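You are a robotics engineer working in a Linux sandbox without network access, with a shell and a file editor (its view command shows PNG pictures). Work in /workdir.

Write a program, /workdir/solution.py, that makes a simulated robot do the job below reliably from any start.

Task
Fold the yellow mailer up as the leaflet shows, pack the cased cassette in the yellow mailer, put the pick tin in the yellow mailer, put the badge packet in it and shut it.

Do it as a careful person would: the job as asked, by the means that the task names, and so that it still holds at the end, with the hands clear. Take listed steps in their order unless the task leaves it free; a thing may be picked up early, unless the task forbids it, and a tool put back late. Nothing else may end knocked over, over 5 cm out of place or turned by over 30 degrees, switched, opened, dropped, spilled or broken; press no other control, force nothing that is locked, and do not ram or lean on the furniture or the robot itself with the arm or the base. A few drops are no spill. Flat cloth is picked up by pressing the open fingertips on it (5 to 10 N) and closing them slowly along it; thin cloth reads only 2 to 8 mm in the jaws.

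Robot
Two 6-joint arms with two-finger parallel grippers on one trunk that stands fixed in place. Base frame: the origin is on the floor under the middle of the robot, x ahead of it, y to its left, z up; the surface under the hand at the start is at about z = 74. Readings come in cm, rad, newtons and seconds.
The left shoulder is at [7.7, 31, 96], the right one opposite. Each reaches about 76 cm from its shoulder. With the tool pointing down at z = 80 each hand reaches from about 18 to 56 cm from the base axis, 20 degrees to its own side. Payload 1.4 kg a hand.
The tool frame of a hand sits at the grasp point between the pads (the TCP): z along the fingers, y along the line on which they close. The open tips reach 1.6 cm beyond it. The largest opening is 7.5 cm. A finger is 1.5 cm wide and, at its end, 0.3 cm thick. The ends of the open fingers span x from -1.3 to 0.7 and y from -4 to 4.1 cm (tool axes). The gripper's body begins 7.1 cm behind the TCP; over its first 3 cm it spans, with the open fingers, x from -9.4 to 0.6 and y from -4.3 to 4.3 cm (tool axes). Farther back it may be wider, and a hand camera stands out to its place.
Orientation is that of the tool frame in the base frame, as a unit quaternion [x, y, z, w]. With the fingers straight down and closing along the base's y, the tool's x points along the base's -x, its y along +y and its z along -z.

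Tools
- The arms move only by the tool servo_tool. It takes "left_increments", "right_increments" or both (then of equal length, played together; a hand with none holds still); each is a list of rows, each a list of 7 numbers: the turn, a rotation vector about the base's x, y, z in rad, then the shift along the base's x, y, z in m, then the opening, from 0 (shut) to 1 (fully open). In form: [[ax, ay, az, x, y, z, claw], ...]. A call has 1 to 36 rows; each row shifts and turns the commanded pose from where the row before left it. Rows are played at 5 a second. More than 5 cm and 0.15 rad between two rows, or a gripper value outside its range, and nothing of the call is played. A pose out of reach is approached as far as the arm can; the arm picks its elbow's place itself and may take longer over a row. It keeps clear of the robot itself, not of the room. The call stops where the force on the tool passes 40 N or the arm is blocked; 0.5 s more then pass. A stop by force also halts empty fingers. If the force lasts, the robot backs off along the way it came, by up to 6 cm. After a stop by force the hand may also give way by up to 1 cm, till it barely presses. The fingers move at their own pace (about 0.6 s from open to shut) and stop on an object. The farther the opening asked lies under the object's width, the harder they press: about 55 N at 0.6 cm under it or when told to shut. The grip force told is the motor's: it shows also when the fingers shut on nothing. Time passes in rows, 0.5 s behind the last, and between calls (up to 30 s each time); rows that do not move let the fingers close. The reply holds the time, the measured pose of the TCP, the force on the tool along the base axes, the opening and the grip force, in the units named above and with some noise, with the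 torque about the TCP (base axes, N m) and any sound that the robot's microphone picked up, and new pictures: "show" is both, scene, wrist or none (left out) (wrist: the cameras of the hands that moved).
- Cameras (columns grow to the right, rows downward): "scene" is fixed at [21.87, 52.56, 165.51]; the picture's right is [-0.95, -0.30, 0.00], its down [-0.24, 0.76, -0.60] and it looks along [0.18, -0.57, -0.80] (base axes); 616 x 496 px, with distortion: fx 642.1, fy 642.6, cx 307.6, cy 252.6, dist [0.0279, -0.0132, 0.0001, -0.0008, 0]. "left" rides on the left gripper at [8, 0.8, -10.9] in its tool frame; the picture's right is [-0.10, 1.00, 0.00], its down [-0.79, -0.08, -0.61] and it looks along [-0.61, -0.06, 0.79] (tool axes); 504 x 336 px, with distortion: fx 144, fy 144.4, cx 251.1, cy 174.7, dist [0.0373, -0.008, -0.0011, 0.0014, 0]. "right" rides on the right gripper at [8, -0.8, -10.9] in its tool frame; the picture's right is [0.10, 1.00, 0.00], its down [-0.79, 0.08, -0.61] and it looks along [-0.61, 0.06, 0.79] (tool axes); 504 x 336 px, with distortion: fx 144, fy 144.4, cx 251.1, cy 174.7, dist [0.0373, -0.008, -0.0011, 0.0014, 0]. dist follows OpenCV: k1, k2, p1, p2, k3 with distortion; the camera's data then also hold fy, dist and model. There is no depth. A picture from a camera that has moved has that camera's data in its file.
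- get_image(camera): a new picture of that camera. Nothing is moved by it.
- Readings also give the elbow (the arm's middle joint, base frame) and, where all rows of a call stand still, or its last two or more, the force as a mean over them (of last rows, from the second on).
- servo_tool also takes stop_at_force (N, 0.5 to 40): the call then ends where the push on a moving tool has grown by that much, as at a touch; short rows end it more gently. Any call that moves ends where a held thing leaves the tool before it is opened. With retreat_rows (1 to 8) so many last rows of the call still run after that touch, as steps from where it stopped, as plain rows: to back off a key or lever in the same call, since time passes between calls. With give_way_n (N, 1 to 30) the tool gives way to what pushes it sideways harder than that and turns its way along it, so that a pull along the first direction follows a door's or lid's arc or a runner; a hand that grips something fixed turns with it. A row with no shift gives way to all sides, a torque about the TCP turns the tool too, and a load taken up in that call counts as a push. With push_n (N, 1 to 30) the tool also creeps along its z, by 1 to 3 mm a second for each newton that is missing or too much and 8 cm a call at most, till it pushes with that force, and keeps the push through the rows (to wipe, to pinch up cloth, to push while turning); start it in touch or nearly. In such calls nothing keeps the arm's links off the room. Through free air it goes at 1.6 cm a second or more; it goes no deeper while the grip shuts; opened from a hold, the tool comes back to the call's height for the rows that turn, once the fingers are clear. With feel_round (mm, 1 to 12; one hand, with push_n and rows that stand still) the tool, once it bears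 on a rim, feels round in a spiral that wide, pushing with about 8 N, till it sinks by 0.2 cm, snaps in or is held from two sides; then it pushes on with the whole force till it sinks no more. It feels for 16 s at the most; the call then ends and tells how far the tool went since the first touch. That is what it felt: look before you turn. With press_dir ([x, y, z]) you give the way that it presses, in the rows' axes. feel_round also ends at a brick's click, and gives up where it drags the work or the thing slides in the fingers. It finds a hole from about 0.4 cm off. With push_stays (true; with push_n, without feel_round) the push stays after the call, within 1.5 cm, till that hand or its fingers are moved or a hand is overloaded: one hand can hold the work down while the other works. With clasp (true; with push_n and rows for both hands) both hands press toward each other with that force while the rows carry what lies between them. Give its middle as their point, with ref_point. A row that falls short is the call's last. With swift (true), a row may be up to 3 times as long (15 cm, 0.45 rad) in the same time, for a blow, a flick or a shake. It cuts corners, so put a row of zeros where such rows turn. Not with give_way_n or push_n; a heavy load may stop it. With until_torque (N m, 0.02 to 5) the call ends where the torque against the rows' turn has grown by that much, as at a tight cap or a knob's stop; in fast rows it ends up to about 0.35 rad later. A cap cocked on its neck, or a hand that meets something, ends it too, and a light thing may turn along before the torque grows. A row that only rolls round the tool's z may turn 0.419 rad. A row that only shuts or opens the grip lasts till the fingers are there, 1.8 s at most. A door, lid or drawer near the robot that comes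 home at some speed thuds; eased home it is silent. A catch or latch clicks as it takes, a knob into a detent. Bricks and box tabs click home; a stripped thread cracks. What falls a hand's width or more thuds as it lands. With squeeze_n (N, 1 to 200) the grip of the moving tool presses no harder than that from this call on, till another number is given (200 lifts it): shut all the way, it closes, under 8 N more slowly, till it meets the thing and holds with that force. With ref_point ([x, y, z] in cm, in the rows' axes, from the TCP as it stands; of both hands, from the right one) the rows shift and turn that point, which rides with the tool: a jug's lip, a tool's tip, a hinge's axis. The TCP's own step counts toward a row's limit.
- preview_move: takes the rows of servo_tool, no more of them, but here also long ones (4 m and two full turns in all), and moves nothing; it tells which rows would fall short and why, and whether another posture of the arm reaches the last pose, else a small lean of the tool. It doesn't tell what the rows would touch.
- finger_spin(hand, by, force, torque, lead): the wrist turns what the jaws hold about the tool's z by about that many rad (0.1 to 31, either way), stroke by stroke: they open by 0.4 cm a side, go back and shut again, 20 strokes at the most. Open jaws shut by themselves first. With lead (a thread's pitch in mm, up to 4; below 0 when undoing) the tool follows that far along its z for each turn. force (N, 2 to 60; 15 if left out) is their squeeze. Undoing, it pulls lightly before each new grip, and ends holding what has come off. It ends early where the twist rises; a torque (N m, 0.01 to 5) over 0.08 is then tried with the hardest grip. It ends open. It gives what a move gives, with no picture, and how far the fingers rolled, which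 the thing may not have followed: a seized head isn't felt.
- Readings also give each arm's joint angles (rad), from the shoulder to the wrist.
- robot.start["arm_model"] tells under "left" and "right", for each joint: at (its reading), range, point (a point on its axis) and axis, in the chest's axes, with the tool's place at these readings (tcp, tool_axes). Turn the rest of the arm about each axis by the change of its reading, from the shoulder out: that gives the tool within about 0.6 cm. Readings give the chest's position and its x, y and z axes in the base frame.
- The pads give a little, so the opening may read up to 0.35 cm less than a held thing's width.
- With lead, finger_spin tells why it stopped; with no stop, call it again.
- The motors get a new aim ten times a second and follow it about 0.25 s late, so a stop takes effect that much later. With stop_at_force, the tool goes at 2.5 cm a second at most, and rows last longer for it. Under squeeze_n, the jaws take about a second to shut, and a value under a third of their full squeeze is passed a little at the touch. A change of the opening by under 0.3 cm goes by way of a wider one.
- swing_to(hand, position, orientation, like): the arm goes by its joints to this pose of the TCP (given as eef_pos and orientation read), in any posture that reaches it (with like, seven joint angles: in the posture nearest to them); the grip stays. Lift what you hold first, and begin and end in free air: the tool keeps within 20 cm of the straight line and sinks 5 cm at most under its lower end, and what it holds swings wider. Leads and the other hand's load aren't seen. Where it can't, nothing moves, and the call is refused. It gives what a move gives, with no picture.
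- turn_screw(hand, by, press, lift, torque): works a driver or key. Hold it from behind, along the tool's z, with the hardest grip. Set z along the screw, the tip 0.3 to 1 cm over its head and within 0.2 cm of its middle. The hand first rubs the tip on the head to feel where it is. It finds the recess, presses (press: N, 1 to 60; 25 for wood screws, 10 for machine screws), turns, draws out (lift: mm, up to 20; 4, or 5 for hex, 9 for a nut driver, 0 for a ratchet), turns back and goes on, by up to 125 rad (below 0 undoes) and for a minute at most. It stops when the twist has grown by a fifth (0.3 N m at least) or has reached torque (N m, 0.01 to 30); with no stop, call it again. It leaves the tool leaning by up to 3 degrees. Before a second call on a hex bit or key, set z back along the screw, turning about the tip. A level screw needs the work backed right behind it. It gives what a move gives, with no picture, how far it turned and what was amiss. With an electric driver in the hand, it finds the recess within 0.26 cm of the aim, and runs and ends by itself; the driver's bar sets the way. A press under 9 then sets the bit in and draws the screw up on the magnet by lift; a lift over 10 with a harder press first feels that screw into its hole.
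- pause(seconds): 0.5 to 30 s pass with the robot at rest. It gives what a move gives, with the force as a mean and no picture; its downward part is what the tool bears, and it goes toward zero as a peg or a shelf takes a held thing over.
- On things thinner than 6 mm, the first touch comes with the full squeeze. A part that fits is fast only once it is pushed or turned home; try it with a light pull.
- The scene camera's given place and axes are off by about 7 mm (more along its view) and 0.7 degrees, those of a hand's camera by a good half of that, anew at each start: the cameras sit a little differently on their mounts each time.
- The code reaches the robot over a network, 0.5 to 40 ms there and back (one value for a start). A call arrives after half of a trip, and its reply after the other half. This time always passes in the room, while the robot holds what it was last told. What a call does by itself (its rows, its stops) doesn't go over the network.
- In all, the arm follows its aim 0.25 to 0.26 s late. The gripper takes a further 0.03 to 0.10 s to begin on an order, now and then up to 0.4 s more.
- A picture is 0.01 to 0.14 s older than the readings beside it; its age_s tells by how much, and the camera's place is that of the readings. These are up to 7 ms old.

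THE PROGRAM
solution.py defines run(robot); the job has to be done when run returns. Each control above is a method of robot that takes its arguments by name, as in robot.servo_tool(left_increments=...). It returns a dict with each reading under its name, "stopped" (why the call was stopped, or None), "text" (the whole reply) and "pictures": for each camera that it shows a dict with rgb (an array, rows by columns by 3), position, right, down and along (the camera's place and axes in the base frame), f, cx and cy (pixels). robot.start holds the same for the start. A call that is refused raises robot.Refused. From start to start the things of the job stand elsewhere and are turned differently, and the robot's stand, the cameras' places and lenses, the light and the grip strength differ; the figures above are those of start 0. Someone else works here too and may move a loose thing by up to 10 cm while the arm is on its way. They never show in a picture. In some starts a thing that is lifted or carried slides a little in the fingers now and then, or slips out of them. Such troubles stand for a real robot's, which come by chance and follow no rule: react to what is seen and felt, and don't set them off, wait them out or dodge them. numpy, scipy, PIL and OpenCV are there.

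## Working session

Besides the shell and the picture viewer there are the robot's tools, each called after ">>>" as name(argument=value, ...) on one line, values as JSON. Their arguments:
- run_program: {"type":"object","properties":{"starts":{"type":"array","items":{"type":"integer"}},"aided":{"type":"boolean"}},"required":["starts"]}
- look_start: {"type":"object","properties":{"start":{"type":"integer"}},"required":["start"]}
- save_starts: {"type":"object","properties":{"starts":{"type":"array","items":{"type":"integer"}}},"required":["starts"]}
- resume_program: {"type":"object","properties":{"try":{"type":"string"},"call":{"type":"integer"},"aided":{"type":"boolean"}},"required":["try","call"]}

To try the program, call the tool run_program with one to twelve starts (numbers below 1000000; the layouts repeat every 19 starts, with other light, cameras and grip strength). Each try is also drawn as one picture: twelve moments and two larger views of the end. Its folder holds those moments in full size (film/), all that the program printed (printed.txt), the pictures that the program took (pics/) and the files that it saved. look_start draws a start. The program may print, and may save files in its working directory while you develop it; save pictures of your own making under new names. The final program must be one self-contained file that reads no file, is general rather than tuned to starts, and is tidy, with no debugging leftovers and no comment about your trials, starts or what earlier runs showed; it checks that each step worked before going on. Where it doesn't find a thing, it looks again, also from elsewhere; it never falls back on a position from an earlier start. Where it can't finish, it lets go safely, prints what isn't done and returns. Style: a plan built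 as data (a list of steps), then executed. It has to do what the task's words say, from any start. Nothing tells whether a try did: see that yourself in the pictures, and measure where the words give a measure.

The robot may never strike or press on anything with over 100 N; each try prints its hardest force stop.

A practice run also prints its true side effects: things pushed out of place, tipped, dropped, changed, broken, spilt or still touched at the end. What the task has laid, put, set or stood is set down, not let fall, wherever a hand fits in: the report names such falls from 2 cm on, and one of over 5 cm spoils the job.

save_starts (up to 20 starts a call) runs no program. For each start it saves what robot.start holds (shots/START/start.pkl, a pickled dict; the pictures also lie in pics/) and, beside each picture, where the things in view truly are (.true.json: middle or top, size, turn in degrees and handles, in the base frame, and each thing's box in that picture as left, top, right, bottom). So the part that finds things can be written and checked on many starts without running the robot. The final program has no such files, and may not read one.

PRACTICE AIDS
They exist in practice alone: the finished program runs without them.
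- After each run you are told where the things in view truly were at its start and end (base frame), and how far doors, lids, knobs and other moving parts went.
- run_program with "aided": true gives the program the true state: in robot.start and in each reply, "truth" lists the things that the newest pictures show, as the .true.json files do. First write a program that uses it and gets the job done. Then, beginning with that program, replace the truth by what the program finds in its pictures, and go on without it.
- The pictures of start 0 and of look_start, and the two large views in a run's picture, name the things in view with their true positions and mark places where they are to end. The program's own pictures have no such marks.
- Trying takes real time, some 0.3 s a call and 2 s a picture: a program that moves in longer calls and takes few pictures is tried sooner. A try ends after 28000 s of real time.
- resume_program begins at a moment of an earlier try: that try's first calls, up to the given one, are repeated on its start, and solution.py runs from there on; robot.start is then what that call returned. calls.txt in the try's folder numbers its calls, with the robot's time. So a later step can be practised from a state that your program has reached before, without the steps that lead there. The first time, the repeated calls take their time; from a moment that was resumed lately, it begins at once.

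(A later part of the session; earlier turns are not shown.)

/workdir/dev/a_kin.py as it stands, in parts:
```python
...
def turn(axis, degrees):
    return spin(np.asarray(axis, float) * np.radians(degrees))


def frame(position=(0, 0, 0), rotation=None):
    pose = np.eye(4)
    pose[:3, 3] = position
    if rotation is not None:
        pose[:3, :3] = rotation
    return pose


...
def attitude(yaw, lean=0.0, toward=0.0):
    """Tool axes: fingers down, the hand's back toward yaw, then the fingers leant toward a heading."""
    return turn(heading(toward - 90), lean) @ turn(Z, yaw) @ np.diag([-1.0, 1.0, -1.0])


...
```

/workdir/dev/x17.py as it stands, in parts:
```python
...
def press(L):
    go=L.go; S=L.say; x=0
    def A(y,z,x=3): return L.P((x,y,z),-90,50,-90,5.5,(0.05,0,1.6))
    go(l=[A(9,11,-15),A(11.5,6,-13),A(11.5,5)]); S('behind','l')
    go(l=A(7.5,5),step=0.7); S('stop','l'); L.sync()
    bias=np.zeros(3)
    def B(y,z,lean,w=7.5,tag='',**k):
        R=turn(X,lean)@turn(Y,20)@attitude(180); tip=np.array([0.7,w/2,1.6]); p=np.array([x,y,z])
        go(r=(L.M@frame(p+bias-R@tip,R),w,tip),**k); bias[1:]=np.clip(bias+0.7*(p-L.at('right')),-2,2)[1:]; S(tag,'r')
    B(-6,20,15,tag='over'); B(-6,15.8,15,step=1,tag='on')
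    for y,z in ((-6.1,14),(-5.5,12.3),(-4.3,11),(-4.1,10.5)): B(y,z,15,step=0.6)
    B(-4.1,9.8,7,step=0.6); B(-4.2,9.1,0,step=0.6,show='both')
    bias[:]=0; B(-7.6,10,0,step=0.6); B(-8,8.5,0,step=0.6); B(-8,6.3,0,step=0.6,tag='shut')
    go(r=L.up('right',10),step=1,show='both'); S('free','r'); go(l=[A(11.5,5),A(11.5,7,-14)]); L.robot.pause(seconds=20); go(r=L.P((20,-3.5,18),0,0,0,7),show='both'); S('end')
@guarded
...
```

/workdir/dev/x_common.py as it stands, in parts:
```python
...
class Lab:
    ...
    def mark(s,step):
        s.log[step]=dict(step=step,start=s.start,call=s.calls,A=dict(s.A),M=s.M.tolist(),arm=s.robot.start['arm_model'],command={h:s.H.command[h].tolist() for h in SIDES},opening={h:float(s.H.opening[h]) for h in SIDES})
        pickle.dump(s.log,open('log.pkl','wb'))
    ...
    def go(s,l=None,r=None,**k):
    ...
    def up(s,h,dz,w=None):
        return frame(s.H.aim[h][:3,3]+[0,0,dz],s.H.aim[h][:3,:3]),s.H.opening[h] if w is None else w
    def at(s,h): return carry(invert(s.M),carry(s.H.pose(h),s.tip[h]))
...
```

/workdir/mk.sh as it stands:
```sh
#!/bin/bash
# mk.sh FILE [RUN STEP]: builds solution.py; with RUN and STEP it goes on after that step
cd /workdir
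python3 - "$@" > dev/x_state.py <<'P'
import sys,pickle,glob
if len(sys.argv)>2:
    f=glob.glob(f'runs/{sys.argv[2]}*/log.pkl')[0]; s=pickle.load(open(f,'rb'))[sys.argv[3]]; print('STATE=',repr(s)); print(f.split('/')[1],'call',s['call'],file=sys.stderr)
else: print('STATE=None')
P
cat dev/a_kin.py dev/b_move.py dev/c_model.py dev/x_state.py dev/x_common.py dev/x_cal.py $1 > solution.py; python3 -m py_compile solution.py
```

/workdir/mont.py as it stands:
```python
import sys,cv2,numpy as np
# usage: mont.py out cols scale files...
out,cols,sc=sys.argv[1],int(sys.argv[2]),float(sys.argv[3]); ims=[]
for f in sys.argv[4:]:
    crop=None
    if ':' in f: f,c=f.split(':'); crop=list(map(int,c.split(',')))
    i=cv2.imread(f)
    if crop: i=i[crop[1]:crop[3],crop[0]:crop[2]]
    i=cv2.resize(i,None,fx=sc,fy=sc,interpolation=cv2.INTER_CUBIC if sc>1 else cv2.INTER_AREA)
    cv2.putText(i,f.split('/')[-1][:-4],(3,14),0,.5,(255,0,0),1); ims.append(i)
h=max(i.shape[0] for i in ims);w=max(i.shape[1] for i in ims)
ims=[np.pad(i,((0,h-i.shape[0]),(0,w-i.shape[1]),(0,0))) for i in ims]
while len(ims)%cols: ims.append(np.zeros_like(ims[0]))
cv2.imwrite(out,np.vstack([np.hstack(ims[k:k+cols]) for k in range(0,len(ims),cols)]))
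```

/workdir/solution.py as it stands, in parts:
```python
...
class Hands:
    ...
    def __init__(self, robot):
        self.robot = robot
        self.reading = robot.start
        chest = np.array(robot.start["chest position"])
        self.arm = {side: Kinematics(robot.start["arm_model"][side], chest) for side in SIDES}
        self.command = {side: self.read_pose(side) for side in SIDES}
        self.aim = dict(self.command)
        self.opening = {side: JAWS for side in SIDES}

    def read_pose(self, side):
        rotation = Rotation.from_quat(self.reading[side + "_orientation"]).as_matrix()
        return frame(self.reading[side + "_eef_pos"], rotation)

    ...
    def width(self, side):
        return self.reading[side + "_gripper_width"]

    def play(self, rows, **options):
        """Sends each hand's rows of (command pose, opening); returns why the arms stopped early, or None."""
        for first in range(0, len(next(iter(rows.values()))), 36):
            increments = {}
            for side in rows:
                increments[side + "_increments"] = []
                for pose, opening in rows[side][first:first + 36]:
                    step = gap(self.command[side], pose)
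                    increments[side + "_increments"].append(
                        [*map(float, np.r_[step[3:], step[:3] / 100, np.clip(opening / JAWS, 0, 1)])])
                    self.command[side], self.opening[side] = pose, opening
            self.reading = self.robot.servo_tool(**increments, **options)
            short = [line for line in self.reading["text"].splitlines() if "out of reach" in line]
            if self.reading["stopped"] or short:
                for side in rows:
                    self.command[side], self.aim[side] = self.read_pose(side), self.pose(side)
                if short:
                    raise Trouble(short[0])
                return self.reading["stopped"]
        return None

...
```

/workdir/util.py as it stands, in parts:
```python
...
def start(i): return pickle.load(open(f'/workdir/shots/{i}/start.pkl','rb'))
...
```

>>> resume_program(try="057_start6", call=210, aided=true)

```text
start 6: the program ran to its end; ended at 412 s after 0 calls; force stops 0; side effects: none; picture: runs/060_start6/film.png
truly, at the start (base frame, cm): yellow mailer middle [32.6, -3.9, 74.1], turned -103.0 degrees; cased cassette middle [50.3, -36.3, 77.4], turned -44.0 degrees; yellow mailer inside top [33.0, -3.9, 74.3], turned -103.0 degrees; pick tin middle [27.3, 22.3, 74.8], turned -118.0 degrees; badge packet middle [37.1, 27.4, 74.8], turned -1.0 degrees; yellow mailer right outer wall middle [29.5, -16.5, 74.1], turned to -0.0 degrees (shut 90.0, open 0.0); yellow mailer right wall top middle [28.6, -20.4, 74.1], turned to 0.0 degrees (shut 90.0, open 0.0); yellow mailer right back ear middle [39.0, -17.4, 74.1], turned to 0.0 degrees (shut 90.0, open 0.0); yellow mailer right front ear middle [20.7, -13.0, 74.1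], turned to -0.0 degrees (shut 90.0, open 0.0); yellow mailer left front ear middle [26.1, 9.7, 74.1], turned to -0.0 degrees (shut 90.0, open 0.0); yellow mailer left wall top middle [36.5, 12.7, 74.1], turned to 0.0 degrees (shut 90.0, open 0.0); yellow mailer right inner wall middle [27.7, -24.2, 74.1], turned to 0.0 degrees (shut 90.0, open 0.0); yellow mailer left outer wall middle [35.6, 8.8, 74.1], turned to -0.0 degrees (shut 90.0, open 0.0); yellow mailer back wall middle [41.9, -6.1, 74.1], turned to -0.0 degrees (shut 90.0, open 0.0); yellow mailer left inner wall middle [37.4, 16.5, 74.1], turned to 0.0 degrees (shut 90.0, open 0.0); yellow mailer front wall middle [23.3, -1.6, 74.1], turned to -0.0 degrees (shut 90.0, open 0.0)
truly, at the end (base frame, cm): yellow mailer middle [42.3, -4.1, 74.1], turned -89.0 degrees; cased cassette middle [45.4, -4.5, 77.7], turned 90.0 degrees; yellow mailer inside top [42.7, -4.1, 74.3], turned -89.0 degrees; pick tin middle [40.5, -7.2, 75.1], turned 178.0 degrees; badge packet middle [41.0, -0.8, 75.1], turned 1.0 degrees; yellow mailer tuck flap middle [38.8, -4.1, 91.0], turned to 45.3 degrees (shut 90.0, open 0.0); yellow mailer lid middle [45.5, -4.1, 86.0], turned to 42.7 degrees (shut 90.0, open 0.0); yellow mailer right lid wing middle [43.5, -12.4, 84.4], turned to 87.9 degrees (shut 90.0, open 0.0); yellow mailer left lid wing middle [43.3, 4.2, 84.4], turned to 87.9 degrees (shut 90.0, open 0.0); yellow mailer left wall top middle [42.2, 4.9, 81.5], turned to 82.7 degrees (shut 90.0, open 0.0); yellow mailer right wall top middle [42.5, -13.1, 81.5], turned to 89.3 degrees (shut 90.0, open 0.0); yellow mailer front wall middle [36.2, -4.2, 77.8], turned to 86.2 degrees (shut 90.0, open 0.0); yellow mailer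 left front ear middle [38.7, 4.9, 77.8], turned to 89.5 degrees (shut 90.0, open 0.0); yellow mailer left outer wall middle [42.2, 5.2, 77.8], turned to 89.6 degrees (shut 90.0, open 0.0); yellow mailer left inner wall middle [42.2, 4.5, 77.9], turned to 96.7 degrees (shut 90.0, open 0.0); yellow mailer right front ear middle [39.0, -13.2, 77.8], turned to 89.5 degrees (shut 90.0, open 0.0)
truly, parts that move: yellow mailer right outer wall turns from 90 (shut) to 0 (open) degrees: -0 at the start, -0 to -0 on the way, -0 at the end; yellow mailer right wall top turns from 90 (shut) to 0 (open) degrees: 0 at the start, 0 to 89.3 on the way, 89.3 at the end; yellow mailer right back ear turns from 90 (shut) to 0 (open) degrees: 0 at the start, 0 to 0 on the way, 0 at the end; yellow mailer right front ear turns from 90 (shut) to 0 (open) degrees: -0 at the start, -0 to 89.5 on the way, 89.5 at the end; yellow mailer left front ear turns from 90 (shut) to 0 (open) degrees: -0 at the start, -0 to 89.5 on the way, 89.5 at the end; yellow mailer left wall top turns from 90 (shut) to 0 (open) degrees: 0 at the start, 0 to 82.7 on the way, 82.7 at the end; yellow mailer right inner wall turns from 90 (shut) to 0 (open) degrees: 0 at the start, 0 to 0 on the way, 0 at the end; yellow mailer left outer wall turns from 90 (shut) to 0 (open) degrees: -0 at the start, -0 to 89.6 on the way, 89.6 at the end
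# press
FAIL Trouble('the left hand cannot reach [55. -6. 79.] (array([ 0.49,  1.37,  0.48,  0.86,  0.84, -0.88]), np.float64(-0.023983973588756147))') [('run', 606), ('steps', 392), ('press', 593)]
```

```bash
cd /workdir && cat > dry.py <<'P'
# dry run of an experiment against a robot that just follows its commands
import pickle,numpy as np,os,sys
from scipy.spatial.transform import Rotation
g={}; exec(open('solution.py').read(),g)
S=g['STATE']; st=pickle.load(open(f"shots/{S['start']}/start.pkl",'rb'))
class Robot:
    def __init__(s):
        s.T={h:np.array(S['command'][h]) for h in S['command']}; s.w=dict(S['opening']); s.start=dict(st); s.start.update(s.reply()); s.start['arm_model']=S['arm']
    def reply(s):
        r={'stopped':None,'text':'','truth':[]}
        for h,T in s.T.items():
            r[h+'_eef_pos']=T[:3,3]; r[h+'_orientation']=Rotation.from_matrix(T[:3,:3]).as_quat(); r[h+'_force']=[0,0,0]; r[h+'_gripper_width']=s.w[h]
        return r
    def servo_tool(s,**k):
        for h in s.T:
            for row in k.get(h+'_increments',[]):
                T=s.T[h].copy(); T[:3,:3]=Rotation.from_rotvec(row[:3]).as_matrix()@T[:3,:3]; T[:3,3]+=100*np.array(row[3:6]); s.T[h]=T; s.w[h]=row[6]*7.5
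        return s.reply()
    def pause(s,**k): return s.reply()
os.chdir('v'); g['run'](Robot())
P
sed -i "s/def A(y,z,x=3): return L.P((x,y,z),-90,50,/def A(y,z,x=3): return L.P((x,y,z),-90,54,/; s/A(11.5,/A(11.2,/g" dev/x17.py; ./mk.sh dev/x17.py 057 tuck; python3 dry.py
```

```text
# press
behind[211] l(3.0,11.2,5.0 F0,0,0 w5.5)
stop[212] l(3.0,7.5,5.0 F0,0,0 w5.5)
over[213] r(-0.0,-6.0,20.0 F0,0,0 w7.5)
on[214] r(-0.0,-6.0,15.8 F0,0,0 w7.5)
[215] r(-0.0,-6.1,14.0 F0,0,0 w7.5)
[216] r(-0.0,-5.5,12.3 F0,0,0 w7.5)
[217] r(-0.0,-4.3,11.0 F0,0,0 w7.5)
[218] r(-0.0,-4.1,10.5 F0,0,0 w7.5)
[219] r(0.0,-4.1,9.8 F0,0,0 w7.5)
[220] r(0.0,-4.2,9.1 F0,0,0 w7.5)
[221] r(0.0,-7.6,10.0 F0,0,0 w7.5)
[222] r(0.0,-8.0,8.5 F0,0,0 w7.5)
shut[223] r(0.0,-8.0,6.3 F0,0,0 w7.5)
free[224] r(0.0,-8.0,16.3 F0,0,0 w7.5)
end[227]057_start6 call 210
```

>>> resume_program(try="057_start6", call=210, aided=true)

```text
start 6: the program ran to its end; ended at 462 s after 17 calls; force stops 0; side effects: none; picture: runs/061_start6/film.png
truly, at the start (base frame, cm): yellow mailer middle [32.6, -3.9, 74.1], turned -103.0 degrees; cased cassette middle [50.3, -36.3, 77.4], turned -44.0 degrees; yellow mailer inside top [33.0, -3.9, 74.3], turned -103.0 degrees; pick tin middle [27.3, 22.3, 74.8], turned -118.0 degrees; badge packet middle [37.1, 27.4, 74.8], turned -1.0 degrees; yellow mailer right outer wall middle [29.5, -16.5, 74.1], turned to -0.0 degrees (shut 90.0, open 0.0); yellow mailer right wall top middle [28.6, -20.4, 74.1], turned to 0.0 degrees (shut 90.0, open 0.0); yellow mailer right back ear middle [39.0, -17.4, 74.1], turned to 0.0 degrees (shut 90.0, open 0.0); yellow mailer right front ear middle [20.7, -13.0, 74.1], turned to -0.0 degrees (shut 90.0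, open 0.0); yellow mailer left front ear middle [26.1, 9.7, 74.1], turned to -0.0 degrees (shut 90.0, open 0.0); yellow mailer left wall top middle [36.5, 12.7, 74.1], turned to 0.0 degrees (shut 90.0, open 0.0); yellow mailer right inner wall middle [27.7, -24.2, 74.1], turned to 0.0 degrees (shut 90.0, open 0.0); yellow mailer left outer wall middle [35.6, 8.8, 74.1], turned to -0.0 degrees (shut 90.0, open 0.0); yellow mailer back wall middle [41.9, -6.1, 74.1], turned to -0.0 degrees (shut 90.0, open 0.0); yellow mailer left inner wall middle [37.4, 16.5, 74.1], turned to 0.0 degrees (shut 90.0, open 0.0); yellow mailer front wall middle [23.3, -1.6, 74.1], turned to -0.0 degrees (shut 90.0, open 0.0)
truly, at the end (base frame, cm): yellow mailer middle [38.1, -5.1, 74.1], turned -85.0 degrees; cased cassette middle [41.2, -5.2, 77.7], turned 95.0 degrees; yellow mailer inside top [38.5, -5.0, 74.3], turned -85.0 degrees; pick tin middle [36.6, -8.4, 75.1], turned -177.0 degrees; badge packet middle [36.4, -1.8, 75.1], turned 5.0 degrees; yellow mailer left back ear middle [40.8, 4.2, 77.9], turned to 89.5 degrees (shut 90.0, open 0.0); yellow mailer left wall top middle [37.2, 3.9, 81.5], turned to 82.7 degrees (shut 90.0, open 0.0); yellow mailer left lid wing middle [37.5, 3.2, 82.1], turned to 88.6 degrees (shut 90.0, open 0.0); yellow mailer left outer wall middle [37.2, 4.3, 77.8], turned to 89.6 degrees (shut 90.0, open 0.0); yellow mailer right wall top middle [38.9, -14.0, 81.5], turned to 89.2 degrees (shut 90.0, open 0.0); yellow mailer right lid wing middle [39.0, -13.3, 82.1], turned to 88.6 degrees (shut 90.0, open 0.0); yellow mailer back wall middle [44.2, -4.5, 77.8], turned to 85.4 degrees (shut 90.0, open 0.0); yellow mailer left front ear middle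 [33.8, 3.6, 77.8], turned to 89.5 degrees (shut 90.0, open 0.0); yellow mailer right outer wall middle [38.9, -14.4, 77.8], turned to 89.6 degrees (shut 90.0, open 0.0); yellow mailer right front ear middle [35.4, -14.4, 77.8], turned to 89.5 degrees (shut 90.0, open 0.0); yellow mailer right inner wall middle [38.9, -13.7, 77.9], turned to 90.2 degrees (shut 90.0, open 0.0)
truly, parts that move: yellow mailer right outer wall turns from 90 (shut) to 0 (open) degrees: -0 at the start, -0 to 89.6 on the way, 89.6 at the end; yellow mailer right wall top turns from 90 (shut) to 0 (open) degrees: 0 at the start, 0 to 89.3 on the way, 89.2 at the end; yellow mailer right back ear turns from 90 (shut) to 0 (open) degrees: 0 at the start, 0 to 89.5 on the way, 89.5 at the end; yellow mailer right front ear turns from 90 (shut) to 0 (open) degrees: -0 at the start, -0 to 89.5 on the way, 89.5 at the end; yellow mailer left front ear turns from 90 (shut) to 0 (open) degrees: -0 at the start, -0 to 89.5 on the way, 89.5 at the end; yellow mailer left wall top turns from 90 (shut) to 0 (open) degrees: 0 at the start, 0 to 82.7 on the way, 82.7 at the end; yellow mailer right inner wall turns from 90 (shut) to 0 (open) degrees: 0 at the start, 0 to 90.2 on the way, 90.2 at the end; yellow mailer left outer wall turns from 90 (shut) to 0 (open) degrees: -0 at the start, -0 to 89.6 on the way, 89.6 at the end
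# press
behind[211] l(2.8,10.9,5.4 F-3,-6,2 w5.5)
stop[212] l(2.8,8.2,5.7 F2,7,1 w5.5) M0.2,-2.4,4,t0
over[213] r(0.5,-6.3,19.5 F-3,3,2 w7.5)
on[214] r(0.4,-6.0,16.2 F-1,-1,3 w7.5) tf60
[215] r(0.4,-6.0,14.3 F-0,-1,2 w7.5) tf74
[216] r(0.5,-5.8,12.3 F-0,-2,3 w7.5) tf86 l48
[217] r(0.5,-5.0,10.6 F1,-4,1 w7.5) tf99 l50
[218] r(0.5,-4.6,10.2 F3,-8,-1 w7.5) tf105
[219] r(0.5,-4.1,10.2 F4,-7,0 w7.5) tf109
[220] r(0.3,-3.9,10.4 F4,-10,5 w7.5)
[221] r(-0.1,-5.8,10.5 F-0,3,4 w7.5) tf94 l57 M-0.0,-0.3,-1,t0
[222] r(-0.1,-7.3,8.5 F-1,3,2 w7.5) tf66 l77 M-0.0,-0.5,-1,t0
shut[223] r(-0.2,-7.5,7.4 F2,3,9 w7.5) l86 tf49 M-0.0,-0.5,-1,t0
free[224] r(0.8,-9.9,15.2 F-0,1,-2 w7.5) tf51 l63 M0.6,-1.9,0,t0
end[227] M0.6,-1.9,0,t0
```

```bash
cd /workdir && python3 - <<'P'
s=open('dev/x17.py').read()
a=s.index("    bias=np.zeros(3)\n    def B("); b=s.index("    go(r=L.up('right',10),step=1,show='both'); S('free','r'); go(l=[A(")
s=s[:a]+'''    bias=np.zeros(3)
    def B(y,z,lean,w=7.5,tag='',f=1,**k):
        R=turn(X,lean)@turn(Y,20)@attitude(180); tip=np.array([0.7,f*w/2,1.6]); p=np.array([x,y,z])
        go(r=(L.M@frame(p+bias-R@tip,R),w,tip),**k); bias[1:]=np.clip(bias+0.7*(p-L.at('right')),-2.5,2.5)[1:]; S(tag+str(bias[1:]),'r')
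    B(-6,20,15,tag='over'); B(-6,15.8,15,step=1,tag='on')
    for y,z in ((-6.1,14),(-5.5,12.3),(-4.3,11.2),(-4.1,10.8)): B(y,z,18,step=0.6)
    B(-4.1,10.4,22,5.6,step=0.6); B(-4.2,9.4,27,5.3,step=0.6); B(-4.4,8.4,32,5.2,step=0.6,show='both')
    bias[1]=0; B(-0.3,10.5,20,6,f=-1,step=0.6);  B(-0.4,10.0,5,7.5,f=-1,step=0.6); B(-0.6,8.5,0,f=-1,step=0.6); B(-0.6,6.8,0,f=-1,step=0.6,tag='shut')
'''+s[b:]
s=s.replace("    go(r=L.up('right',10),step=1,show='both'); S('free','r'); go(l=[A(","    go(r=L.up('right',10),step=1,show='both'); S('free','r'); L.mark('press'); go(l=[A(")
open('dev/x17.py','w').write(s)
P
./mk.sh dev/x17.py 057 tuck; python3 dry.py | tail -3
```

```text
shut[0. 0.][225] r(0.0,-0.6,6.8 F0,0,0 w7.5)
free[226] r(0.0,-0.6,16.8 F0,0,0 w7.5)
end[229]057_start6 call 210
```

>>> resume_program(try="057_start6", call=210, aided=true)

```text
start 6: the program ran to its end; ended at 464 s after 19 calls; force stops 0; side effects: none; picture: runs/062_start6/film.png
truly, at the start (base frame, cm): yellow mailer middle [32.6, -3.9, 74.1], turned -103.0 degrees; cased cassette middle [50.3, -36.3, 77.4], turned -44.0 degrees; yellow mailer inside top [33.0, -3.9, 74.3], turned -103.0 degrees; pick tin middle [27.3, 22.3, 74.8], turned -118.0 degrees; badge packet middle [37.1, 27.4, 74.8], turned -1.0 degrees; yellow mailer right outer wall middle [29.5, -16.5, 74.1], turned to -0.0 degrees (shut 90.0, open 0.0); yellow mailer right wall top middle [28.6, -20.4, 74.1], turned to 0.0 degrees (shut 90.0, open 0.0); yellow mailer right back ear middle [39.0, -17.4, 74.1], turned to 0.0 degrees (shut 90.0, open 0.0); yellow mailer right front ear middle [20.7, -13.0, 74.1], turned to -0.0 degrees (shut 90.0, open 0.0); yellow mailer left front ear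 middle [26.1, 9.7, 74.1], turned to -0.0 degrees (shut 90.0, open 0.0); yellow mailer left wall top middle [36.5, 12.7, 74.1], turned to 0.0 degrees (shut 90.0, open 0.0); yellow mailer right inner wall middle [27.7, -24.2, 74.1], turned to 0.0 degrees (shut 90.0, open 0.0); yellow mailer left outer wall middle [35.6, 8.8, 74.1], turned to -0.0 degrees (shut 90.0, open 0.0); yellow mailer back wall middle [41.9, -6.1, 74.1], turned to -0.0 degrees (shut 90.0, open 0.0); yellow mailer left inner wall middle [37.4, 16.5, 74.1], turned to 0.0 degrees (shut 90.0, open 0.0); yellow mailer front wall middle [23.3, -1.6, 74.1], turned to -0.0 degrees (shut 90.0, open 0.0)
truly, at the end (base frame, cm): yellow mailer middle [38.5, -4.8, 74.1], turned -85.0 degrees; cased cassette middle [41.6, -5.0, 77.7], turned 94.0 degrees; pick tin middle [37.1, -8.1, 75.1], turned -176.0 degrees; badge packet middle [36.9, -1.5, 75.1], turned 5.0 degrees; yellow mailer left back ear middle [41.3, 4.5, 77.9], turned to 89.5 degrees (shut 90.0, open 0.0); yellow mailer left lid wing middle [38.7, 3.5, 78.6], turned to 89.2 degrees (shut 90.0, open 0.0); yellow mailer left wall top middle [37.7, 4.2, 81.5], turned to 82.7 degrees (shut 90.0, open 0.0); yellow mailer left outer wall middle [37.7, 4.5, 77.8], turned to 89.6 degrees (shut 90.0, open 0.0); yellow mailer left inner wall middle [37.8, 3.8, 77.9], turned to 96.7 degrees (shut 90.0, open 0.0); yellow mailer right wall top middle [39.4, -13.8, 81.5], turned to 89.2 degrees (shut 90.0, open 0.0); yellow mailer back wall middle [44.8, -4.2, 77.8], turned to 84.5 degrees (shut 90.0, open 0.0); yellow mailer left front ear middle [34.2, 3.9, 77.8], turned to 89.5 degrees (shut 90.0, open 0.0); yellow mailer right front ear middle [35.9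, -14.1, 77.8], turned to 89.5 degrees (shut 90.0, open 0.0); yellow mailer right outer wall middle [39.4, -14.1, 77.8], turned to 89.6 degrees (shut 90.0, open 0.0); yellow mailer right lid wing middle [40.2, -12.9, 78.6], turned to 89.2 degrees (shut 90.0, open 0.0); yellow mailer right inner wall middle [39.3, -13.4, 77.9], turned to 90.2 degrees (shut 90.0, open 0.0)
truly, parts that move: yellow mailer right outer wall turns from 90 (shut) to 0 (open) degrees: -0 at the start, -0 to 89.6 on the way, 89.6 at the end; yellow mailer right wall top turns from 90 (shut) to 0 (open) degrees: 0 at the start, 0 to 89.3 on the way, 89.2 at the end; yellow mailer right back ear turns from 90 (shut) to 0 (open) degrees: 0 at the start, 0 to 89.5 on the way, 89.5 at the end; yellow mailer right front ear turns from 90 (shut) to 0 (open) degrees: -0 at the start, -0 to 89.5 on the way, 89.5 at the end; yellow mailer left front ear turns from 90 (shut) to 0 (open) degrees: -0 at the start, -0 to 89.5 on the way, 89.5 at the end; yellow mailer left wall top turns from 90 (shut) to 0 (open) degrees: 0 at the start, 0 to 82.7 on the way, 82.7 at the end; yellow mailer right inner wall turns from 90 (shut) to 0 (open) degrees: 0 at the start, 0 to 90.2 on the way, 90.2 at the end; yellow mailer left outer wall turns from 90 (shut) to 0 (open) degrees: -0 at the start, -0 to 89.6 on the way, 89.6 at the end
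# press
behind[211] l(2.8,10.9,5.4 F-1,0,1 w5.5)
stop[212] l(2.8,8.0,5.5 F1,5,1 w5.5) M0.3,-2.6,3,t0
over[0.16 0.35][213] r(0.6,-6.2,19.5 F1,-1,-2 w7.5)
on[0.23 0.04][214] r(0.5,-6.1,16.2 F1,-0,2 w7.5) tf60
[0.25 0.02][215] r(0.5,-6.1,14.0 F0,0,3 w7.5) tf75
[ 0.55 -0.07][216] r(0.6,-5.9,12.4 F3,-2,4 w7.5) tf84 l48
[0.88 0.06][217] r(0.6,-4.8,11.0 F4,-7,-0 w7.5) tf100
[1.04 0.12][218] r(0.6,-4.3,10.7 F1,-4,2 w7.5) tf106
[0.45 0.03][219] r(0.4,-3.3,10.5 F-1,1,2 w5.6) tf117
[-0.17 -0.25][220] r(0.3,-3.3,9.8 F-1,1,0 w5.3) tf120 l53
[-0.59 -0.54][221] r(0.2,-3.8,8.8 F0,0,1 w5.0) l60 M-0.0,-0.2,0,t0
[-0.44 -1.07][222] r(0.1,0.3,11.3 F1,-3,3 w6.0) tf104 l64 M-0.1,-0.3,0,t0
[-1.24 -1.44][223] r(-0.4,0.7,10.5 F1,-2,2 w7.5) tf96 l66 M-0.1,-0.3,0,t0
[-1.75 -1.59][224] r(-0.3,0.1,8.7 F3,-4,3 w7.5) tf91 l84 M-0.1,-0.3,0,t0
shut[-2.07 -1.96][225] r(-0.5,-0.1,7.3 F0,2,8 w7.5) l97 tf82 M-0.1,-0.3,0,t0
free[226] r(0.7,-2.5,14.8 F1,0,-2 w7.5) M0.3,-1.2,1,t0
end[229] M0.3,-1.2,1,t0
```

```bash
cd /workdir && ls runs/062_start6/pics; python3 mont.py v/a.png 3 0.85 $(ls runs/062_start6/pics/*_scene.png | tail -2) $(ls runs/062_start6/pics/*_right.png | tail -3) runs/062_start6/film/11*
```

```text
269_right.json
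269_right.png
269_scene.json
269_scene.png
280_right.json
280_right.png
280_scene.json
280_scene.png
285_right.json
285_right.png
285_scene.json
285_scene.png
288_right.json
288_right.png
288_scene.json
288_scene.png
```

View /workdir/v/a.png

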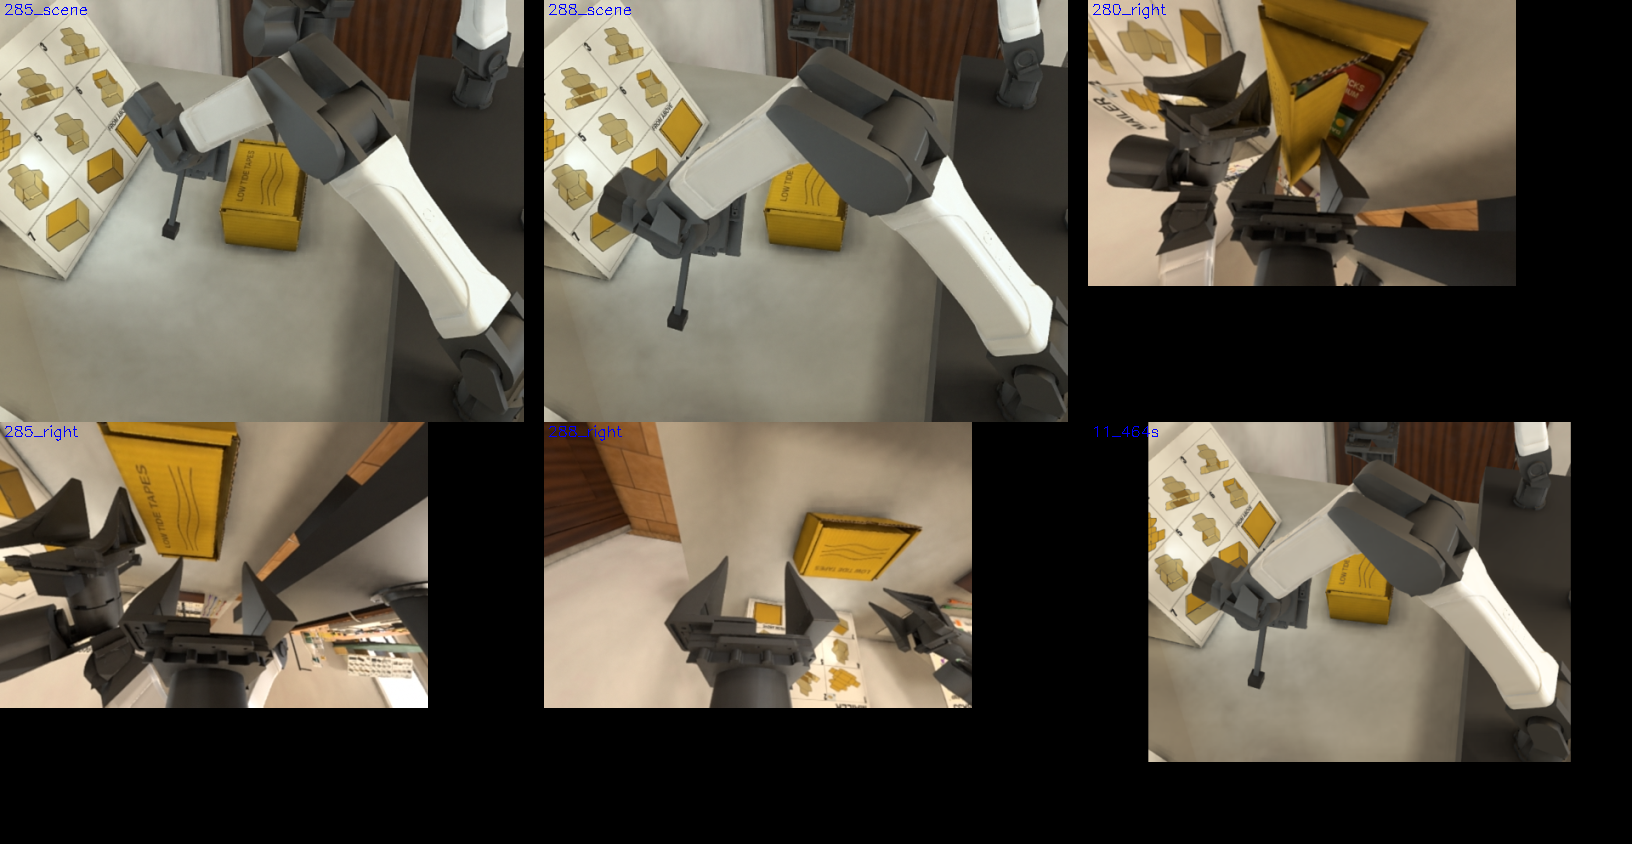

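```bash
cd /workdir && cp dev/x17.py dev/x17_ok.py && cat util.py fit0.py cal4.py; cat dev/x0.py | head -40; ls shots/6 shots/6/pics; cat shots/6/pics/000_left.json
```

```text
import cv2, numpy as np, pickle, json
def proj(cam,P):
    P=np.asarray(P,float)-cam['position']
    x=P@np.asarray(cam['right']); y=P@np.asarray(cam['down']); z=P@np.asarray(cam['along'])
    x=x/z;y=y/z
    k1,k2,p1,p2,k3=cam['dist']
    r2=x*x+y*y
    f=1+k1*r2+k2*r2**2+k3*r2**3
    xd=x*f+2*p1*x*y+p2*(r2+2*x*x); yd=y*f+p1*(r2+2*y*y)+2*p2*x*y
    return np.stack([cam['f']*xd+cam['cx'],cam['fy']*yd+cam['cy']],-1)
def truth(i):
    T={}
    for c in ['scene','left','right']:
        for t in json.load(open(f'/workdir/shots/{i}/pics/000_{c}.true.json'))['things']: T[t['name']]=t
    return T
def start(i): return pickle.load(open(f'/workdir/shots/{i}/start.pkl','rb'))
def ortho(cam,o,ex,ey,xr,yr,s):
    xs=np.arange(xr[0],xr[1],1/s); ys=np.arange(yr[1],yr[0],-1/s)
    X,Y=np.meshgrid(xs,ys)
    P=np.asarray(o)+X[...,None]*np.asarray(ex)+Y[...,None]*np.asarray(ey)
    uv=proj(cam,P).astype(np.float32)
    return cv2.remap(cam['rgb'],uv[...,0],uv[...,1],cv2.INTER_CUBIC)
from util import *
from scipy.spatial.transform import Rotation as Rot
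from scipy.ndimage import map_coordinates
np.set_printoptions(precision=2,suppress=True,linewidth=200)
half=[(0,-12.1),(0.55,-12.25),(0.95,-12.6),(1.1,-13.15),(9,-13.15),(11.9,-12.8),(14.35,-11.4),(14.35,-6.1),(16.63,-6.0),(16.63,-5.65),(24.25,-5.35),(24.25,-4.1),(24.55,-4.1),(24.55,-2.1),(24.25,-2.1),(24.25,2.1),(24.55,2.1),(24.55,4.1),(24.25,4.1),(24.25,5.35),(16.63,5.65),(16.63,6.0),(14.35,6.1),(14.35,11.4),(11.9,12.8),(9,13.0),(8.3,13.3),(9.5,13.7),(10.7,14.3),(12,15.3),(13.3,16.7),(14.6,18.3),(14.6,21.75),(8.3,24.1),(8.3,24.75),(7.85,24.75),(7.8,29.5),(7.5,30.5),(6.8,31.2),(5.8,31.55),(0,31.55)]
P=np.array(half+[(-x,y) for x,y in half[::-1]][1:-1])
pts=[];tan=[]
for a,b in zip(P,np.roll(P,-1,0)):
    L=np.linalg.norm(b-a)
    if L<1: continue
    n=int(L/0.5)
    for t in (np.arange(n)+.5)/n: pts.append(a+(b-a)*t); tan.append((b-a)/L)
pts=np.c_[pts,np.zeros(len(pts))];tan=np.c_[tan,np.zeros(len(pts))]
def yel(a):
    a=a.astype(np.float32); return (a[...,1]-a[...,2])/(a.sum(-1)+30)
def moved(cam,p):
    R=Rot.from_rotvec(p[3:]).as_matrix(); c=dict(cam)
    c['position']=np.array(cam['position'])+p[:3]
    for k in ('right','down','along'): c[k]=R@cam[k]
    return c
def fit(cam,m):
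    y=np.radians(m['yaw']); R=Rot.from_rotvec([0,0,y]).as_matrix(); o=np.array(m['centre']);o[2]=74.25
    W=pts@R.T+o; Tn=tan@R.T; N=np.cross(Tn,[0,0,1])
    Y=cv2.GaussianBlur(yel(cam['rgb']),(0,0),0.7); G=cam['rgb'].astype(np.float32).max(-1)
    p=np.zeros(6)
    for rng in (20,15,10,6,4,3,3,3):
        c=moved(cam,p); uv=proj(c,W); t=proj(c,W+0.05*Tn)-uv; n=np.c_[t[:,1],-t[:,0]]; n/=np.linalg.norm(n,axis=1)[:,None]
        n*=np.sign(((proj(c,W+0.05*N)-uv)*n).sum(1))[:,None]
        s=np.arange(-rng-2,rng+2.01,.5)
        Q=uv[:,None]+s[None,:,None]*n[:,None]
        v=map_coordinates(Y,[Q[...,1],Q[...,0]],order=1,cval=np.nan); g=map_coordinates(G,[Q[...,1],Q[...,0]],order=1)
        d=v[:,:-4]-v[:,4:]; d=np.nan_to_num(d); k=np.clip(d.argmax(1),1,d.shape[1]-2); i=np.arange(len(k))
        a,b,cc=d[i,k-1],d[i,k],d[i,k+1]; off=s[k+2]+0.5*np.clip(0.5*(a-cc)/(a-2*b+cc-1e-9),-1,1)
        ok=(b>0.06)&(g[i,np.minimum(k+7,len(s)-1)]>90)&(((W-c['position'])@c['along'])>3)
        if ok.sum()<40: return None
        tgt=uv+off[:,None]*n
        for it in range(4):
            f=lambda p:((proj(moved(cam,p),W[ok])-tgt[ok])*n[ok]).sum(1)
            r=f(p); J=np.stack([(f(p+1e-4*e)-r)/1e-4 for e in np.eye(6)],1); w=1/(1+(r/(rng/5))**2)
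            Pr=np.diag([1,1,1,400,400,400.])*0.3
            p=p-np.linalg.solve(J.T@(J*w[:,None])+Pr,J.T@(w*r)+Pr@p)
    return p,ok.sum(),np.median(np.abs(r))
if __name__=='__main__':
  for i in range(19):
    T=truth(i); d=start(i)
    for c in ('scene','left','right'):
        cam=d['pictures'][c]; r=fit(cam,T['yellow mailer'])
        if r is None or r[1]<150: continue
        p=r[0]; ex=''
        if c!='scene':
            tcp=np.array(d[c+'_eef_pos']); ex=Rot.from_rotvec(p[3:]).apply(tcp-cam['position'])+cam['position']+p[:3]-tcp
        print(i,c,p[:3],np.degrees(p[3:]),r[1],round(r[2],2),ex)
import pickle
exec(open('dev/a_kin.py').read())
D=pickle.load(open('cal2.pkl','rb')); out={}
for key,(kd,L) in D.items():
    K=Kinematics.__new__(Kinematics);K.__dict__=kd; A=[];b=[]
    for q,qc,q0,C,Ct in L:
        if Ct is None: continue
        T,J=K.sensitivity(q); J[:,-6:]=lever(T[:3,3]-C[:3,3])@np.kron(np.eye(2),T[:3,:3])
        E=Ct@invert(C); A.append(J); b.append(np.r_[carry(E,T[:3,3])-T[:3,3],spin_vector(E[:3,:3])])
    a=np.vstack(A);P=np.diag(K.SPREAD**2);n=np.r_[[.09]*3,np.radians([.15]*3)]
    x=P@a.T@np.linalg.solve(a@P@a.T+np.diag(np.tile(n**2,len(b))),np.ravel(b)); out[key]=x.round(5).tolist()
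    print(key,(np.ravel(b)-a@x).reshape(-1,6).std(0).round(3))
open('dev/x_cal.py','w').write('CAL='+repr(out)+'\n')
import numpy as np, pickle, time
from scipy.spatial.transform import Rotation as Rot
np.set_printoptions(precision=2,suppress=True,linewidth=200)
LOG=[]
def Rtool(yaw,pitch=0,roll=0):
    # yaw about base z; pitch>0 leans the fingers outward (along +x at yaw 0); roll leans them to +y
    return Rot.from_euler('z',yaw,degrees=True).as_matrix()@Rot.from_euler('y',-pitch,degrees=True).as_matrix()@Rot.from_euler('x',roll,degrees=True).as_matrix()@np.diag([-1,1,-1.])
def run(robot):
    r=robot.start
    cmd={h:(np.array(r[h+'_eef_pos']),Rot.from_quat(r[h+'_orientation']).as_matrix()) for h in ('left','right')}
    def go(h,p,R,g=1,show='wrist'):
        p0,R0=cmd[h]; p=np.array(p,float); w=Rot.from_matrix(R@R0.T).as_rotvec()
        n=int(max(np.linalg.norm(p-p0)/3,np.linalg.norm(w)/0.12))+1
        rows=[list(w/n)+list((p-p0)/n/100)+[g]]*n+[[0,0,0,0,0,0,g]]*2
        t=time.time()
        r=robot.servo_tool(**{h+'_increments':rows},**({'show':show} if show else {}))
        cmd[h]=(p,R)
        e=Rot.from_matrix(Rot.from_quat(r[h+'_orientation']).as_matrix()@R.T).as_rotvec()
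        print(h,p,np.array(r[h+'_eef_pos'])-p,np.degrees(e),r[h+'_force'],r['stopped'],n,round(time.time()-t,1))
        LOG.append((h,p,R,r))
        return r
    go('left',[25,35,98],Rtool(0),show=None)
    for k in range(4): go('right',[30,-15,92],Rtool(0),show=None)
    rng=np.random.default_rng(1)
    for h,s in (('right',-1),('left',1)):
        for k in range(22):
            p=[rng.uniform(24,42),s*rng.uniform(-2,20)-4,rng.uniform(81,90)]
            go(h,p,Rtool(-s*35+rng.uniform(-75,75),rng.uniform(-15,35),rng.uniform(-25,25)),g=[1,0,0.5][k%3])
        go(h,[25,s*35,98],Rtool(0),show=None)
    pickle.dump((robot.start,LOG),open('log.pkl','wb'))
shots/6:
pics
start.pkl

shots/6/pics:
000_left.json
000_left.png
000_left.true.json
000_right.json
000_right.png
000_right.true.json
000_scene.json
000_scene.png
000_scene.true.json
{"position": [22.33, 14.47, 108.54], "right": [0.0973, 0.9952, 0.0033], "down": [0.7985, -0.08, 0.5967], "along": [0.5942, -0.0555, -0.8025], "f": 144.0, "cx": 251.1, "cy": 174.7, "fy": 144.4, "dist": [0.0373, -0.008, -0.0011, 0.0014, 0], "model": "radial", "age_s": 0.044}
```

```bash
cd /workdir && python3 mont.py v/a.png 5 0.55 $(for i in $(seq 0 18); do ls shots/$i/pics/*scene.png; done)
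```

```text
(no output)
```

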